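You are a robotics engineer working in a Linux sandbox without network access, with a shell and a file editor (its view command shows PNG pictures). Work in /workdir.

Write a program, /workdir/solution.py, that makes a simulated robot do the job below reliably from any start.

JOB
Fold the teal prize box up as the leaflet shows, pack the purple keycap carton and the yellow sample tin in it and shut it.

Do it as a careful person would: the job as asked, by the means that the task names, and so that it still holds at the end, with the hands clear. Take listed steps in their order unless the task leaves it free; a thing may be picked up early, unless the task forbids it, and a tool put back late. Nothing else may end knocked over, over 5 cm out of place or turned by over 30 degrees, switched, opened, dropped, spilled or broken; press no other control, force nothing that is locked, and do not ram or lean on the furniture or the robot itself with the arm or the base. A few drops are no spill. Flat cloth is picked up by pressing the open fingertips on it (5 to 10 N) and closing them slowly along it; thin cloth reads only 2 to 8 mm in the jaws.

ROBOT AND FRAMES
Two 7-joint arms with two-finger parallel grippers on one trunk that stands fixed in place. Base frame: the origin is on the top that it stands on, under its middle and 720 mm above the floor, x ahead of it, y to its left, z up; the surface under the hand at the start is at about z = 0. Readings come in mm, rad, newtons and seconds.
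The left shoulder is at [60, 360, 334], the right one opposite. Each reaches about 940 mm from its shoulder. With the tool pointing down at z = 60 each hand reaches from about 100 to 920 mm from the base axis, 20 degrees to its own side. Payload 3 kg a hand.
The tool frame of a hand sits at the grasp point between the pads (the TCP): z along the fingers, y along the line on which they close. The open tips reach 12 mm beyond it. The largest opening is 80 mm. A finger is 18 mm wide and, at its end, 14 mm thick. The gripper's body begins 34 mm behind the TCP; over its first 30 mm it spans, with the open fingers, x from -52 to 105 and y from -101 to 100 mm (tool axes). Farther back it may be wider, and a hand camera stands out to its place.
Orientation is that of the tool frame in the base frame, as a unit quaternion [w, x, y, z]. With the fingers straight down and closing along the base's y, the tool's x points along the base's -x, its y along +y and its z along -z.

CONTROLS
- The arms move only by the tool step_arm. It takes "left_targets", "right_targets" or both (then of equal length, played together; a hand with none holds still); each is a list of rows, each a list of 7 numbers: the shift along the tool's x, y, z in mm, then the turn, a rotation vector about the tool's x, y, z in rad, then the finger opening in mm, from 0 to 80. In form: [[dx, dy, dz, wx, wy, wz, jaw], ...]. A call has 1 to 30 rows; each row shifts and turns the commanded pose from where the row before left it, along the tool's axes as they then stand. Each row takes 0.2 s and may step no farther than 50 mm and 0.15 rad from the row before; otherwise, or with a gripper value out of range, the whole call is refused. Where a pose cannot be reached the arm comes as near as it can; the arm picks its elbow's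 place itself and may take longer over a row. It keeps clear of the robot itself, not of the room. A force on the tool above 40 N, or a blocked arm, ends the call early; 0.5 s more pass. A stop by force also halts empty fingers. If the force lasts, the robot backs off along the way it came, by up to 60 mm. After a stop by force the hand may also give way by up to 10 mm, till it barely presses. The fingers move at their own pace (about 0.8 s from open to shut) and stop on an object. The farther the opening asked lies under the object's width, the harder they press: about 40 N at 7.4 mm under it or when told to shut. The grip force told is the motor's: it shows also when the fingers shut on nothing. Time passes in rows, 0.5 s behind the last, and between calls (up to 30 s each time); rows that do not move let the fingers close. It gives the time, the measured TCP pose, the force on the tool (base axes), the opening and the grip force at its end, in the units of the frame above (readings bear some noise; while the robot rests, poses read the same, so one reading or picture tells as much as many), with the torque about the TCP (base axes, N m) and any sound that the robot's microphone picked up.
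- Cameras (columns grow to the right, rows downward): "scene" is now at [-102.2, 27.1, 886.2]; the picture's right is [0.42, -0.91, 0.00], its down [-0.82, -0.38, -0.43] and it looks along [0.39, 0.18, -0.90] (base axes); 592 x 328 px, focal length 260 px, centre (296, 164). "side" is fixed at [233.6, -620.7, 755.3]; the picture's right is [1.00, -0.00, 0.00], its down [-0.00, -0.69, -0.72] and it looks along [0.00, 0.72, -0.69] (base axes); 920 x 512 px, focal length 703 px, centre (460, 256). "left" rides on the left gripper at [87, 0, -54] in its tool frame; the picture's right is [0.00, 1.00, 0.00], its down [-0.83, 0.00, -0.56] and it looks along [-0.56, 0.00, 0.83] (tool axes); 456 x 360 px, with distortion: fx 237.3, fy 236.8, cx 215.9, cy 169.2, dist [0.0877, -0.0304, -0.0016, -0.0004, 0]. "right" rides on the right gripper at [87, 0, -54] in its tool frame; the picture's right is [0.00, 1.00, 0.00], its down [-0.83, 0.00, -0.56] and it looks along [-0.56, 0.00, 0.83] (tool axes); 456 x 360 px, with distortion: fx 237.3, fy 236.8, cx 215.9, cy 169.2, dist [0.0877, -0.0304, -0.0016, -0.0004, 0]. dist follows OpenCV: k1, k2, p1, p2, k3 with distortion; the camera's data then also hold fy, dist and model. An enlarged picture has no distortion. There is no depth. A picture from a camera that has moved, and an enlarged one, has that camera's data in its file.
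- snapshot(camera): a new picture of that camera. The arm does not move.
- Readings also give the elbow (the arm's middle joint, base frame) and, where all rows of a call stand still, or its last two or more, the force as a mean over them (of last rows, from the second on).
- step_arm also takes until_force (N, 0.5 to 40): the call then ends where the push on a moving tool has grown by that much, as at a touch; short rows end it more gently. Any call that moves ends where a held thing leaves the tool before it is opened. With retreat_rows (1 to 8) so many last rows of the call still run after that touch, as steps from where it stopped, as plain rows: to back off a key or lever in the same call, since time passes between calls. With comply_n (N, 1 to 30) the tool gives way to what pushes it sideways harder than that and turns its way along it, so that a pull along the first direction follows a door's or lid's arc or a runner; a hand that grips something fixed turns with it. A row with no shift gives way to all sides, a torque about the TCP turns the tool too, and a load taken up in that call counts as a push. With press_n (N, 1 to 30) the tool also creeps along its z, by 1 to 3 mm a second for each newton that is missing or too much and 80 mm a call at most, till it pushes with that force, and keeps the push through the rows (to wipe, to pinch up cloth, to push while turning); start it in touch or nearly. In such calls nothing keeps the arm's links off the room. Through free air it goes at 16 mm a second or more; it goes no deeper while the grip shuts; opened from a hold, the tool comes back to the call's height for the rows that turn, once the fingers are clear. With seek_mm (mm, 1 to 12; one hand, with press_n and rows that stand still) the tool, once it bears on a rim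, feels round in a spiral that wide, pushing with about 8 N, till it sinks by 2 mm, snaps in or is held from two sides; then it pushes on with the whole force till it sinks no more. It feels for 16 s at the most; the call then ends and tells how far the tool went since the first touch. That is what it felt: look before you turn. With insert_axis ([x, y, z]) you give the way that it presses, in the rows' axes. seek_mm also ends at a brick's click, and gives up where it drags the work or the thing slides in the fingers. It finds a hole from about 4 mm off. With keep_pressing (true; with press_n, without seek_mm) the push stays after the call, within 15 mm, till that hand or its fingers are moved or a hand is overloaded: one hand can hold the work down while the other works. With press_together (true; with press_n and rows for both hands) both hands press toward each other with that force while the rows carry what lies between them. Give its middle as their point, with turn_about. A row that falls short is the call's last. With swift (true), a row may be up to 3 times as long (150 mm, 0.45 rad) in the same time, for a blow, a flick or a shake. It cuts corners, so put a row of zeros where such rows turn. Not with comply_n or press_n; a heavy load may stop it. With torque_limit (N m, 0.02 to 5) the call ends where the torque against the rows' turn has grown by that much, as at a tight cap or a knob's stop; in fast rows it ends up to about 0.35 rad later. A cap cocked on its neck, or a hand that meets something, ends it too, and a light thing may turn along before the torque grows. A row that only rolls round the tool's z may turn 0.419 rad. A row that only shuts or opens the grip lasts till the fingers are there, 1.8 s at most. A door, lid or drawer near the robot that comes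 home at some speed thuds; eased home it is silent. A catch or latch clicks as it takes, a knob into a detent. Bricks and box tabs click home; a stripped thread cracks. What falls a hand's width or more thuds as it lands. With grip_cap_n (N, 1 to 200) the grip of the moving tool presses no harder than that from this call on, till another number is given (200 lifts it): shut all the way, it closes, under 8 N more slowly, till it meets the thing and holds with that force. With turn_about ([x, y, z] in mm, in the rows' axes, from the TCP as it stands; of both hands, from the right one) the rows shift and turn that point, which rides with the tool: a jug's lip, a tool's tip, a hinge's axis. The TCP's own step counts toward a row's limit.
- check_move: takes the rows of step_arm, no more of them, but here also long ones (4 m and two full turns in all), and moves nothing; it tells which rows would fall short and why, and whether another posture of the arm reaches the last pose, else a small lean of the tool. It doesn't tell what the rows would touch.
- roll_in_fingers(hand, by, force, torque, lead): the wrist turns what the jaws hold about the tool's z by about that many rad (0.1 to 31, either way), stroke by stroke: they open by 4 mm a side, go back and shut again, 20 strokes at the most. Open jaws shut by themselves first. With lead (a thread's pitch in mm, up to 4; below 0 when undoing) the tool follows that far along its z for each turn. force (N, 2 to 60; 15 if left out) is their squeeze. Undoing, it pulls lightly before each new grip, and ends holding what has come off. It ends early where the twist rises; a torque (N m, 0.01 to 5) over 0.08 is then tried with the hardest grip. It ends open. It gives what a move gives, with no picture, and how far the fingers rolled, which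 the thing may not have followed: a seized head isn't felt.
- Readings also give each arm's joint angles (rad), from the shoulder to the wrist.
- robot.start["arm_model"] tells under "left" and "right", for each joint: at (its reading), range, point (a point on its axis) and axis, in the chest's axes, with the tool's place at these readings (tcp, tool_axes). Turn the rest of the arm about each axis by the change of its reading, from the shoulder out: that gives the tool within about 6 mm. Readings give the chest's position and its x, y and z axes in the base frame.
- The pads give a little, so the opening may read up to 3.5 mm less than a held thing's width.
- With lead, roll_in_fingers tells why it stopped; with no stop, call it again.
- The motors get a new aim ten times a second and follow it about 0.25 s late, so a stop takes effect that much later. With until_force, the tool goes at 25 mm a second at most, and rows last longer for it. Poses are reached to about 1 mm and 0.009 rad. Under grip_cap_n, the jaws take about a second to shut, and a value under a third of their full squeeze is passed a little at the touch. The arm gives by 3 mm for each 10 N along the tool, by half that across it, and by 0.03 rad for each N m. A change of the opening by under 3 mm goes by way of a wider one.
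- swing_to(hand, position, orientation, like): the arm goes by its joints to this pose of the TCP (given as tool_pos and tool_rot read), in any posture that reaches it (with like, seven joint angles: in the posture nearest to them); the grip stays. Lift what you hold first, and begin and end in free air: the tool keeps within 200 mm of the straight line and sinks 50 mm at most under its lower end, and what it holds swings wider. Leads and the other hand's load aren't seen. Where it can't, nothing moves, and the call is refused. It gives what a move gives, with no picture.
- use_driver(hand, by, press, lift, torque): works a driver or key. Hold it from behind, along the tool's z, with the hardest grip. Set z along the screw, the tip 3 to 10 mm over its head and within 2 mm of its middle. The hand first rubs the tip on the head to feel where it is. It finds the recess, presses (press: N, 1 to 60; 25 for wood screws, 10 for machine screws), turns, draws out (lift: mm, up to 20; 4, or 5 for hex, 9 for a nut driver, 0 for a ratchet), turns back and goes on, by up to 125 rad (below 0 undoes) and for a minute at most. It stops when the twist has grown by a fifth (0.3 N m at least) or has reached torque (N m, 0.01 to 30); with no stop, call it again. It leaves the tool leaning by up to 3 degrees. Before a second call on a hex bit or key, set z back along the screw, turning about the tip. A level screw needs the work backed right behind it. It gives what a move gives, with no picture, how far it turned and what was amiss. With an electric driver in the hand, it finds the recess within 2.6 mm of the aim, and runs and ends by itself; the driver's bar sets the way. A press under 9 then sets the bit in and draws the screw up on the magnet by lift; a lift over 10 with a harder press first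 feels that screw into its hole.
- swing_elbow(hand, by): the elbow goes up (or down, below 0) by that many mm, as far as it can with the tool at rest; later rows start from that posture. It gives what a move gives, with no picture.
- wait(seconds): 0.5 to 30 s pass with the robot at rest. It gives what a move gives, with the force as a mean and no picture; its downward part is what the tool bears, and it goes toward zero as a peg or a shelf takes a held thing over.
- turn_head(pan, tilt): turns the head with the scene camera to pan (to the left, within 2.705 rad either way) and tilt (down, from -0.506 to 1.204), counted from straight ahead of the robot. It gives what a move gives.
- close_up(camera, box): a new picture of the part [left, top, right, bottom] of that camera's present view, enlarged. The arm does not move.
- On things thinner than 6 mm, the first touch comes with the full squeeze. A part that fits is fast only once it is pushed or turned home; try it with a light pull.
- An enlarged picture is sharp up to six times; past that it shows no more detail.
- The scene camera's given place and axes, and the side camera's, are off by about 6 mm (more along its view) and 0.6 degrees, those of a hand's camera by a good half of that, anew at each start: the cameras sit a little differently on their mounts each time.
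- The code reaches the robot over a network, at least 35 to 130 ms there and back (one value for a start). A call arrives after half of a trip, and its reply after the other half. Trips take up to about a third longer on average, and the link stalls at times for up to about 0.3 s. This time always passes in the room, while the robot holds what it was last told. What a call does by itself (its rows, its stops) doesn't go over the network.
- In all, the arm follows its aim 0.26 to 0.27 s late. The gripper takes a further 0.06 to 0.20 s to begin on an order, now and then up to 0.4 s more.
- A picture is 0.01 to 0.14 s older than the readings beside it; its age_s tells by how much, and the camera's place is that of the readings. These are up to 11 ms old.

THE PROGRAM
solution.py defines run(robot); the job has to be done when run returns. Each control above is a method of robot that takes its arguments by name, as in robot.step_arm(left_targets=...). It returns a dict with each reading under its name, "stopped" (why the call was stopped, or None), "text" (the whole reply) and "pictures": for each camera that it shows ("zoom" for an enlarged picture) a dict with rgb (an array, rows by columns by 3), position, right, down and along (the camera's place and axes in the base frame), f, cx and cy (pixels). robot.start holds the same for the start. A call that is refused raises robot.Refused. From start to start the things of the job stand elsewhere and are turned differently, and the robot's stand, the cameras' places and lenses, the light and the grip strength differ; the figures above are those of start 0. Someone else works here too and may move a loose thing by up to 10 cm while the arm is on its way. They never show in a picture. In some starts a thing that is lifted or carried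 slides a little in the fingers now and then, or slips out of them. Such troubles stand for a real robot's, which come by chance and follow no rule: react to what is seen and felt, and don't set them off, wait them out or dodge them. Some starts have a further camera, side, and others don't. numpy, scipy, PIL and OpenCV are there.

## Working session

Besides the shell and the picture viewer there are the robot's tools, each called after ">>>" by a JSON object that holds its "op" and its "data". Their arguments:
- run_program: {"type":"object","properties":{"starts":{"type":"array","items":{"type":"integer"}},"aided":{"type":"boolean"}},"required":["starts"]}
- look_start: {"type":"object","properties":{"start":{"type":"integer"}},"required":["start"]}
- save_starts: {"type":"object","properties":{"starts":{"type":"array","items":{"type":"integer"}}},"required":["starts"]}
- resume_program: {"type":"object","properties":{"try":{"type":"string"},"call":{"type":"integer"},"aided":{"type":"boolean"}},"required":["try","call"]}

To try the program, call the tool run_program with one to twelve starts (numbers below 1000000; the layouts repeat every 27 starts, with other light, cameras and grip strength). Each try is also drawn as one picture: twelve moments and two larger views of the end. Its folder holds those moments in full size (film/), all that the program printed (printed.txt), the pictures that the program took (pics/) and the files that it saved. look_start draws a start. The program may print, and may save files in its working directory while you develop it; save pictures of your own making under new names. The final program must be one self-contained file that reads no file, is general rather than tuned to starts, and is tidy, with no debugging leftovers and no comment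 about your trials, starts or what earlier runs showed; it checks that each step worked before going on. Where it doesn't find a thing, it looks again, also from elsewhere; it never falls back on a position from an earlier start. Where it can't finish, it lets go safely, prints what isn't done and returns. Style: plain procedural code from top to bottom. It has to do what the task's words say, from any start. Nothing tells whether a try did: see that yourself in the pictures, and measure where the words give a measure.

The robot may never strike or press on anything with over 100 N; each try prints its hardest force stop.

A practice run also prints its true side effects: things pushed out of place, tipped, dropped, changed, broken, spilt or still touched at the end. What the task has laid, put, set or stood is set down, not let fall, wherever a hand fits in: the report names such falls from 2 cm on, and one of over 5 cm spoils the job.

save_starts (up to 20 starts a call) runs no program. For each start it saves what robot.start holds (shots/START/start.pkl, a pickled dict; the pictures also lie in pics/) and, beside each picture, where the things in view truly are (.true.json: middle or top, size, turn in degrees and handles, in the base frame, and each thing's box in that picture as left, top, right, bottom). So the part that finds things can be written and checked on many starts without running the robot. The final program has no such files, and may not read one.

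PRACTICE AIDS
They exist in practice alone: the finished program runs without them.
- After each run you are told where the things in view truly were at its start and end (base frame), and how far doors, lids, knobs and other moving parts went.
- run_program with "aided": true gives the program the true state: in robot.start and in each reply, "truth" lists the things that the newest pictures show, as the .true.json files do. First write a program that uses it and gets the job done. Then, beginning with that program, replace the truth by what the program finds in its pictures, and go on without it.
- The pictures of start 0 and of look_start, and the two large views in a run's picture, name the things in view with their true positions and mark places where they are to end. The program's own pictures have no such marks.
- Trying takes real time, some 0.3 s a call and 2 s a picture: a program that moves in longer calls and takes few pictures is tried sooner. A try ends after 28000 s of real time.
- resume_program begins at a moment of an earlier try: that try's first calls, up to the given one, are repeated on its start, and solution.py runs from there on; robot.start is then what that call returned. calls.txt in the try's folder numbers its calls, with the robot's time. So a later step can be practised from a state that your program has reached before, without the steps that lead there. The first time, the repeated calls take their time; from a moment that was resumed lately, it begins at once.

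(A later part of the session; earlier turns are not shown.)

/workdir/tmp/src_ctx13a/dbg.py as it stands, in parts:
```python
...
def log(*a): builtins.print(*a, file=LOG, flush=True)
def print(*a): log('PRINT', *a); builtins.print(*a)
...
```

>>> {"op": "run_program", "data": {"starts": [62,64,66,67,31,49], "aided": true}}

```text
start 62: the program ran to its end; ended at 1239 s after 600 calls; force stops 1, the hardest at 49 N; side effects: none; picture: runs/078_start62/film.png
truly, at the start (base frame, mm): teal prize box middle [122.0, -180.0, 2.0], turned -68.0 degrees; purple keycap carton middle [6.0, 181.0, 16.0], turned -5.0 degrees; teal prize box inside top [123.0, -179.0, 3.0], turned -68.0 degrees; yellow sample tin middle [88.0, 174.0, 16.0], turned -5.0 degrees; leaflet middle [581.0, -122.0, 133.0], turned -85.0 degrees; folded purple t-shirt middle [321.0, -631.0, 31.0], turned -89.0 degrees; teal t-shirt middle [556.0, -639.0, 28.0]; teal prize box lid flap middle [396.0, -72.0, 2.0], turned to -0.0 degrees (shut 90.0, open 0.0); folded purple t-shirt middle [314.0, -626.0, 10.0], turned -91.0 degrees; teal prize box lid middle [309.0, -106.0, 2.0], turned to 0.0 degrees (shut 90.0, open 0.0); teal prize box left lid wing middle [273.0, -7.0, 2.0], turned to 0.0 degrees (shut 90.0, open 0.0); teal prize box right lid wing middle [351.0, -203.0, 2.0], turned to 0.0 degrees (shut 90.0, open 0.0)
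truly, at the end (base frame, mm): teal prize box middle [168.0, -108.0, 33.0], turned -73.0 degrees; purple keycap carton middle [6.0, 181.0, 16.0], turned -5.0 degrees; teal prize box inside top [170.0, -107.0, 34.0], turned -73.0 degrees; yellow sample tin middle [88.0, 174.0, 16.0], turned -5.0 degrees; folded purple t-shirt middle [321.0, -631.0, 31.0], turned -89.0 degrees; folded purple t-shirt middle [314.0, -626.0, 10.0], turned -91.0 degrees
truly, parts that move: teal prize box lid flap turns from 90 (shut) to 0 (open) degrees: -0 at the start, -0 to 5.8 on the way, 0.3 at the end; teal prize box lid turns from 90 (shut) to 0 (open) degrees: 0 at the start, -0.7 to 1.8 on the way, -0.3 at the end; teal prize box left lid wing turns from 90 (shut) to 0 (open) degrees: 0 at the start, -0.1 to 160.8 on the way, 95.7 at the end; teal prize box right lid wing turns from 90 (shut) to 0 (open) degrees: 0 at the start, 0 to 0.4 on the way, 0.4 at the end; teal prize box left back ear turns from 90 (shut) to 0 (open) degrees: 0 at the start, -43.6 to 146.4 on the way, 84.9 at the end; teal prize box back wall turns from 90 (shut) to 0 (open) degrees: 0 at the start, -1.8 to 80.9 on the way, 25.1 at the end; teal prize box left side turns from 90 (shut) to 0 (open) degrees: -0 at the start, -0 to 150.6 on the way, 90.2 at the end; teal prize box right back ear turns from 90 (shut) to 0 (open) degrees: 0 at the start, -46.4 to 143.7 on the way, 83.3 at the end
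right front ear: the left hand was stopped, fell short or lost its hold
Not finished, since the box is not to be found. Not done: left lid wing, right lid wing, lid flap, purple keycap carton, yellow sample tin, lid.

start 64: the program ran to its end; ended at 1797 s after 883 calls; force stops 2, the hardest at 40 N; side effects: none; picture: runs/078_start64/film.png
truly, at the start (base frame, mm): teal prize box middle [97.0, -170.0, 2.0], turned -103.0 degrees; purple keycap carton middle [42.0, 192.0, 16.0], turned 11.0 degrees; teal prize box inside top [99.0, -170.0, 3.0], turned -103.0 degrees; yellow sample tin middle [122.0, 207.0, 16.0], turned 11.0 degrees; leaflet middle [617.0, -123.0, 133.0], turned -86.0 degrees; folded purple t-shirt middle [371.0, -681.0, 31.0], turned -89.0 degrees; teal t-shirt middle [606.0, -689.0, 28.0]; teal prize box lid flap middle [384.0, -236.0, 2.0], turned to -0.0 degrees (shut 90.0, open 0.0); folded purple t-shirt middle [364.0, -676.0, 10.0], turned -91.0 degrees; teal prize box right lid wing middle [273.0, -319.0, 2.0], turned to 0.0 degrees (shut 90.0, open 0.0); orange t-shirt middle [358.0, 269.0, 28.0]; teal prize box lid middle [293.0, -215.0, 2.0], turned to -0.0 degrees (shut 90.0, open 0.0); teal prize box right back ear middle [171.0, -306.0, 2.0], turned to 0.0 degrees (shut 90.0, open 0.0)
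truly, at the end (base frame, mm): teal prize box middle [320.0, -37.0, 2.0], turned 131.0 degrees; purple keycap carton middle [42.0, 192.0, 16.0], turned 11.0 degrees; teal prize box inside top [319.0, -38.0, 3.0], turned 131.0 degrees; yellow sample tin middle [122.0, 207.0, 16.0], turned 11.0 degrees; folded purple t-shirt middle [371.0, -681.0, 31.0], turned -89.0 degrees; folded purple t-shirt middle [364.0, -676.0, 10.0], turned -91.0 degrees
truly, parts that move: teal prize box lid flap turns from 90 (shut) to 0 (open) degrees: -0 at the start, -0 to 0.4 on the way, 0.1 at the end; teal prize box right lid wing turns from 90 (shut) to 0 (open) degrees: 0 at the start, 0 to 0.1 on the way, 0.1 at the end; teal prize box lid turns from 90 (shut) to 0 (open) degrees: -0 at the start, -0.4 to 0.1 on the way, -0.2 at the end; teal prize box right back ear turns from 90 (shut) to 0 (open) degrees: 0 at the start, -42.7 to 146.6 on the way, 84.2 at the end; teal prize box left lid wing turns from 90 (shut) to 0 (open) degrees: 0 at the start, 0 to 1.1 on the way, 0.6 at the end; teal prize box left back ear turns from 90 (shut) to 0 (open) degrees: 0 at the start, -44.4 to 145.5 on the way, 84.2 at the end; teal prize box back wall turns from 90 (shut) to 0 (open) degrees: -0 at the start, -1.5 to 0.4 on the way, 0.1 at the end; teal prize box left side turns from 90 (shut) to 0 (open) degrees: -0 at the start, -0.1 to 150.8 on the way, 89.6 at the end
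inner wall: the tabs do not click
inner wall: the tabs do not click
inner wall: the tabs do not click
inner wall: the tabs do not click
inner wall: the tabs do not click
inner wall: the tabs do not click
inner wall: the tabs do not click
Not finished, since a step would not work. Not done: inner wall, back wall, left lid wing, right lid wing, lid flap, purple keycap carton, yellow sample tin, lid.

start 66: the program ran to its end; ended at 1745 s after 799 calls; force stops 2, the hardest at 51 N; side effects: none; picture: runs/078_start66/film.png
truly, at the start (base frame, mm): teal prize box middle [190.0, -155.0, 2.0], turned -60.0 degrees; purple keycap carton middle [29.0, 187.0, 16.0], turned 18.0 degrees; teal prize box inside top [192.0, -154.0, 3.0], turned -60.0 degrees; yellow sample tin middle [107.0, 211.0, 16.0], turned 18.0 degrees; leaflet middle [648.0, -129.0, 133.0], turned -90.0 degrees; teal t-shirt middle [606.0, -589.0, 28.0]; teal prize box lid flap middle [446.0, -9.0, 2.0], turned to -0.0 degrees (shut 90.0, open 0.0); folded purple t-shirt middle [371.0, -581.0, 31.0], turned -89.0 degrees; teal prize box right lid wing middle [420.0, -145.0, 2.0], turned to 0.0 degrees (shut 90.0, open 0.0); teal prize box right back ear middle [337.0, -205.0, 2.0], turned to 0.0 degrees (shut 90.0, open 0.0); folded purple t-shirt middle [364.0, -576.0, 10.0], turned -91.0 degrees
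truly, at the end (base frame, mm): teal prize box middle [381.0, -26.0, 2.0], turned -170.0 degrees; purple keycap carton middle [414.0, -21.0, 12.0], turned -170.0 degrees; teal prize box inside top [381.0, -27.0, 3.0], turned -170.0 degrees; yellow sample tin middle [346.0, -28.0, 12.0], turned 12.0 degrees; folded purple t-shirt middle [371.0, -581.0, 31.0], turned -89.0 degrees
truly, parts that move: teal prize box lid flap turns from 90 (shut) to 0 (open) degrees: -0 at the start, -0 to 108.9 on the way, 83.6 at the end; teal prize box right lid wing turns from 90 (shut) to 0 (open) degrees: 0 at the start, 0 to 160.8 on the way, 95.4 at the end; teal prize box right back ear turns from 90 (shut) to 0 (open) degrees: 0 at the start, -50.3 to 0 on the way, -41.7 at the end; teal prize box lid turns from 90 (shut) to 0 (open) degrees: 0 at the start, -1.9 to 94.9 on the way, 94.9 at the end; teal prize box left lid wing turns from 90 (shut) to 0 (open) degrees: 0 at the start, 0 to 162.5 on the way, 95 at the end; teal prize box back wall turns from 90 (shut) to 0 (open) degrees: 0 at the start, -1.6 to 90.5 on the way, 87.8 at the end; teal prize box left back ear turns from 90 (shut) to 0 (open) degrees: 0 at the start, -29.2 to 148.5 on the way, 89.5 at the end; teal prize box left side turns from 90 (shut) to 0 (open) degrees: -0 at the start, -0 to 147.2 on the way, 90.1 at the end
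right back ear: the left hand was stopped, fell short or lost its hold
purple keycap carton: the right arm did not get to its place
The box is folded, packed and shut.

start 67: the program ran to its end; ended at 1549 s after 801 calls; force stops 3, the hardest at 46 N; side effects: none; picture: runs/078_start67/film.png
truly, at the start (base frame, mm): teal prize box middle [217.0, -172.0, 2.0], turned 167.0 degrees; purple keycap carton middle [123.0, 97.0, 16.0], turned 75.0 degrees; teal prize box inside top [216.0, -174.0, 3.0], turned 167.0 degrees; yellow sample tin middle [144.0, 177.0, 16.0], turned 75.0 degrees; leaflet middle [609.0, -193.0, 133.0], turned -86.0 degrees; teal prize box left back ear middle [306.0, -299.0, 2.0], turned to 0.0 degrees (shut 90.0, open 0.0); teal prize box left lid wing middle [272.0, -395.0, 2.0], turned to 0.0 degrees (shut 90.0, open 0.0); teal t-shirt middle [606.0, -689.0, 28.0]; folded purple t-shirt middle [371.0, -681.0, 31.0], turned -89.0 degrees; teal prize box left side middle [330.0, -199.0, 2.0], turned to -0.0 degrees (shut 90.0, open 0.0); folded purple t-shirt middle [364.0, -676.0, 10.0], turned -91.0 degrees; orange t-shirt middle [358.0, 269.0, 28.0]; teal prize box left front ear middle [354.0, -99.0, 2.0], turned to -0.0 degrees (shut 90.0, open 0.0); teal prize box lid middle [170.0, -368.0, 2.0], turned to 0.0 degrees (shut 90.0, open 0.0); teal prize box back wall middle [193.0, -273.0, 2.0], turned to 0.0 degrees (shut 90.0, open 0.0)
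truly, at the end (base frame, mm): teal prize box middle [342.0, -293.0, 2.0], turned -10.0 degrees; purple keycap carton middle [310.0, -278.0, 12.0], turned 170.0 degrees; teal prize box inside top [342.0, -291.0, 3.0], turned -10.0 degrees; yellow sample tin middle [376.0, -292.0, 12.0], turned 170.0 degrees; folded purple t-shirt middle [371.0, -681.0, 31.0], turned -89.0 degrees; folded purple t-shirt middle [364.0, -676.0, 10.0], turned -91.0 degrees
truly, parts that move: teal prize box left back ear turns from 90 (shut) to 0 (open) degrees: 0 at the start, -112.2 to 0 on the way, -40.2 at the end; teal prize box left lid wing turns from 90 (shut) to 0 (open) degrees: 0 at the start, -0.1 to 160.1 on the way, 95.1 at the end; teal prize box left side turns from 90 (shut) to 0 (open) degrees: -0 at the start, -0 to 151.4 on the way, 89.7 at the end; teal prize box left front ear turns from 90 (shut) to 0 (open) degrees: -0 at the start, -46.6 to 143.5 on the way, 89.6 at the end; teal prize box lid turns from 90 (shut) to 0 (open) degrees: 0 at the start, -2.6 to 94.9 on the way, 94.9 at the end; teal prize box back wall turns from 90 (shut) to 0 (open) degrees: 0 at the start, -1.6 to 90.5 on the way, 87.8 at the end; teal prize box right side turns from 90 (shut) to 0 (open) degrees: -0 at the start, -0 to 147.5 on the way, 89.7 at the end; teal prize box front wall turns from 90 (shut) to 0 (open) degrees: -0 at the start, -0.2 to 90.6 on the way, 89.5 at the end
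left back ear: the right hand was stopped, fell short or lost its hold
sliding the box: the box is not where it was
lid: the left hand was stopped, fell short or lost its hold
The box is folded, packed and shut.

start 31: the program ran to its end; ended at 1918 s after 921 calls; force stops 3, the hardest at 40 N; side effects: none; picture: runs/078_start31/film.png
truly, at the start (base frame, mm): teal prize box middle [71.0, -196.0, 2.0], turned -91.0 degrees; purple keycap carton middle [84.0, 184.0, 16.0], turned -145.0 degrees; teal prize box inside top [73.0, -196.0, 3.0], turned -91.0 degrees; yellow sample tin middle [17.0, 137.0, 16.0], turned -145.0 degrees; leaflet middle [593.0, -144.0, 133.0], turned -89.0 degrees; teal t-shirt middle [556.0, -639.0, 28.0]; teal prize box right lid wing middle [274.0, -305.0, 2.0], turned to 0.0 degrees (shut 90.0, open 0.0); teal prize box lid flap middle [366.0, -202.0, 2.0], turned to -0.0 degrees (shut 90.0, open 0.0); folded purple t-shirt middle [321.0, -631.0, 31.0], turned -89.0 degrees; folded purple t-shirt middle [314.0, -626.0, 10.0], turned -91.0 degrees; teal prize box lid middle [273.0, -200.0, 2.0], turned to -0.0 degrees (shut 90.0, open 0.0)
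truly, at the end (base frame, mm): teal prize box middle [380.0, -40.0, 2.0], turned 178.0 degrees; purple keycap carton middle [415.0, -40.0, 12.0], turned 176.0 degrees; teal prize box inside top [380.0, -42.0, 3.0], turned 178.0 degrees; yellow sample tin middle [344.0, -40.0, 12.0], turned -3.0 degrees; folded purple t-shirt middle [321.0, -631.0, 31.0], turned -89.0 degrees; folded purple t-shirt middle [314.0, -626.0, 10.0], turned -91.0 degrees
truly, parts that move: teal prize box right lid wing turns from 90 (shut) to 0 (open) degrees: 0 at the start, 0 to 159.2 on the way, 91.4 at the end; teal prize box lid flap turns from 90 (shut) to 0 (open) degrees: -0 at the start, -0 to 104.2 on the way, 83.7 at the end; teal prize box lid turns from 90 (shut) to 0 (open) degrees: -0 at the start, -2.6 to 94.9 on the way, 94.9 at the end; teal prize box left lid wing turns from 90 (shut) to 0 (open) degrees: 0 at the start, -0.1 to 160.2 on the way, 94.8 at the end; teal prize box left back ear turns from 90 (shut) to 0 (open) degrees: 0 at the start, -83.2 to 0.2 on the way, -38.6 at the end; teal prize box back wall turns from 90 (shut) to 0 (open) degrees: -0 at the start, -1.6 to 87.8 on the way, 87.8 at the end; teal prize box left side turns from 90 (shut) to 0 (open) degrees: -0 at the start, -0 to 152.2 on the way, 89.3 at the end; teal prize box right back ear turns from 90 (shut) to 0 (open) degrees: 0 at the start, -34.7 to 146.3 on the way, 89.5 at the end
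sliding the box: the box is not where it was
inner wall: the box is not where it was
lid: the right hand was stopped, fell short or lost its hold
The box is folded, packed and shut.

start 49: the program ran to its end; ended at 1528 s after 777 calls; force stops 3, the hardest at 41 N; side effects: none; picture: runs/078_start49/film.png
truly, at the start (base frame, mm): teal prize box middle [167.0, 177.0, 2.0], turned -125.0 degrees; purple keycap carton middle [148.0, 614.0, 16.0], turned -165.0 degrees; teal prize box inside top [169.0, 176.0, 3.0], turned -125.0 degrees; yellow sample tin middle [69.0, 593.0, 16.0], turned -165.0 degrees; leaflet middle [616.0, 138.0, 133.0], turned -96.0 degrees; prizes board middle [106.0, 615.0, 4.0], turned -165.0 degrees; teal prize box left lid wing middle [395.0, 146.0, 2.0], turned to 0.0 degrees (shut 90.0, open 0.0); teal prize box lid flap middle [408.0, 8.0, 2.0], turned to -0.0 degrees (shut 90.0, open 0.0); teal prize box lid middle [332.0, 62.0, 2.0], turned to 0.0 degrees (shut 90.0, open 0.0); teal prize box left back ear middle [318.0, 213.0, 2.0], turned to 0.0 degrees (shut 90.0, open 0.0); orange t-shirt middle [358.0, 669.0, 28.0]; teal prize box back wall middle [252.0, 118.0, 2.0], turned to 0.0 degrees (shut 90.0, open 0.0); teal prize box right lid wing middle [274.0, -26.0, 2.0], turned to 0.0 degrees (shut 90.0, open 0.0)
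truly, at the end (base frame, mm): teal prize box middle [321.0, 263.0, 2.0], turned -40.0 degrees; purple keycap carton middle [291.0, 287.0, 12.0], turned 140.0 degrees; teal prize box inside top [323.0, 265.0, 3.0], turned -40.0 degrees; yellow sample tin middle [348.0, 241.0, 12.0], turned 141.0 degrees; orange t-shirt middle [358.0, 669.0, 28.0]
truly, parts that move: teal prize box left lid wing turns from 90 (shut) to 0 (open) degrees: 0 at the start, 0 to 163.5 on the way, 96 at the end; teal prize box lid flap turns from 90 (shut) to 0 (open) degrees: -0 at the start, -0 to 101.2 on the way, 83.6 at the end; teal prize box lid turns from 90 (shut) to 0 (open) degrees: 0 at the start, -0.5 to 94.9 on the way, 94.8 at the end; teal prize box left back ear turns from 90 (shut) to 0 (open) degrees: 0 at the start, -27.7 to 142.9 on the way, 89.5 at the end; teal prize box back wall turns from 90 (shut) to 0 (open) degrees: 0 at the start, -1.8 to 90.5 on the way, 87.8 at the end; teal prize box right lid wing turns from 90 (shut) to 0 (open) degrees: 0 at the start, 0 to 160.2 on the way, 94 at the end; teal prize box left side turns from 90 (shut) to 0 (open) degrees: -0 at the start, -0 to 146.2 on the way, 89.7 at the end; teal prize box right back ear turns from 90 (shut) to 0 (open) degrees: 0 at the start, -48.8 to 144.2 on the way, 89.5 at the end
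right back ear: the right hand was stopped, fell short or lost its hold
back wall: the left hand was stopped, fell short or lost its hold
The box is folded, packed and shut.
```

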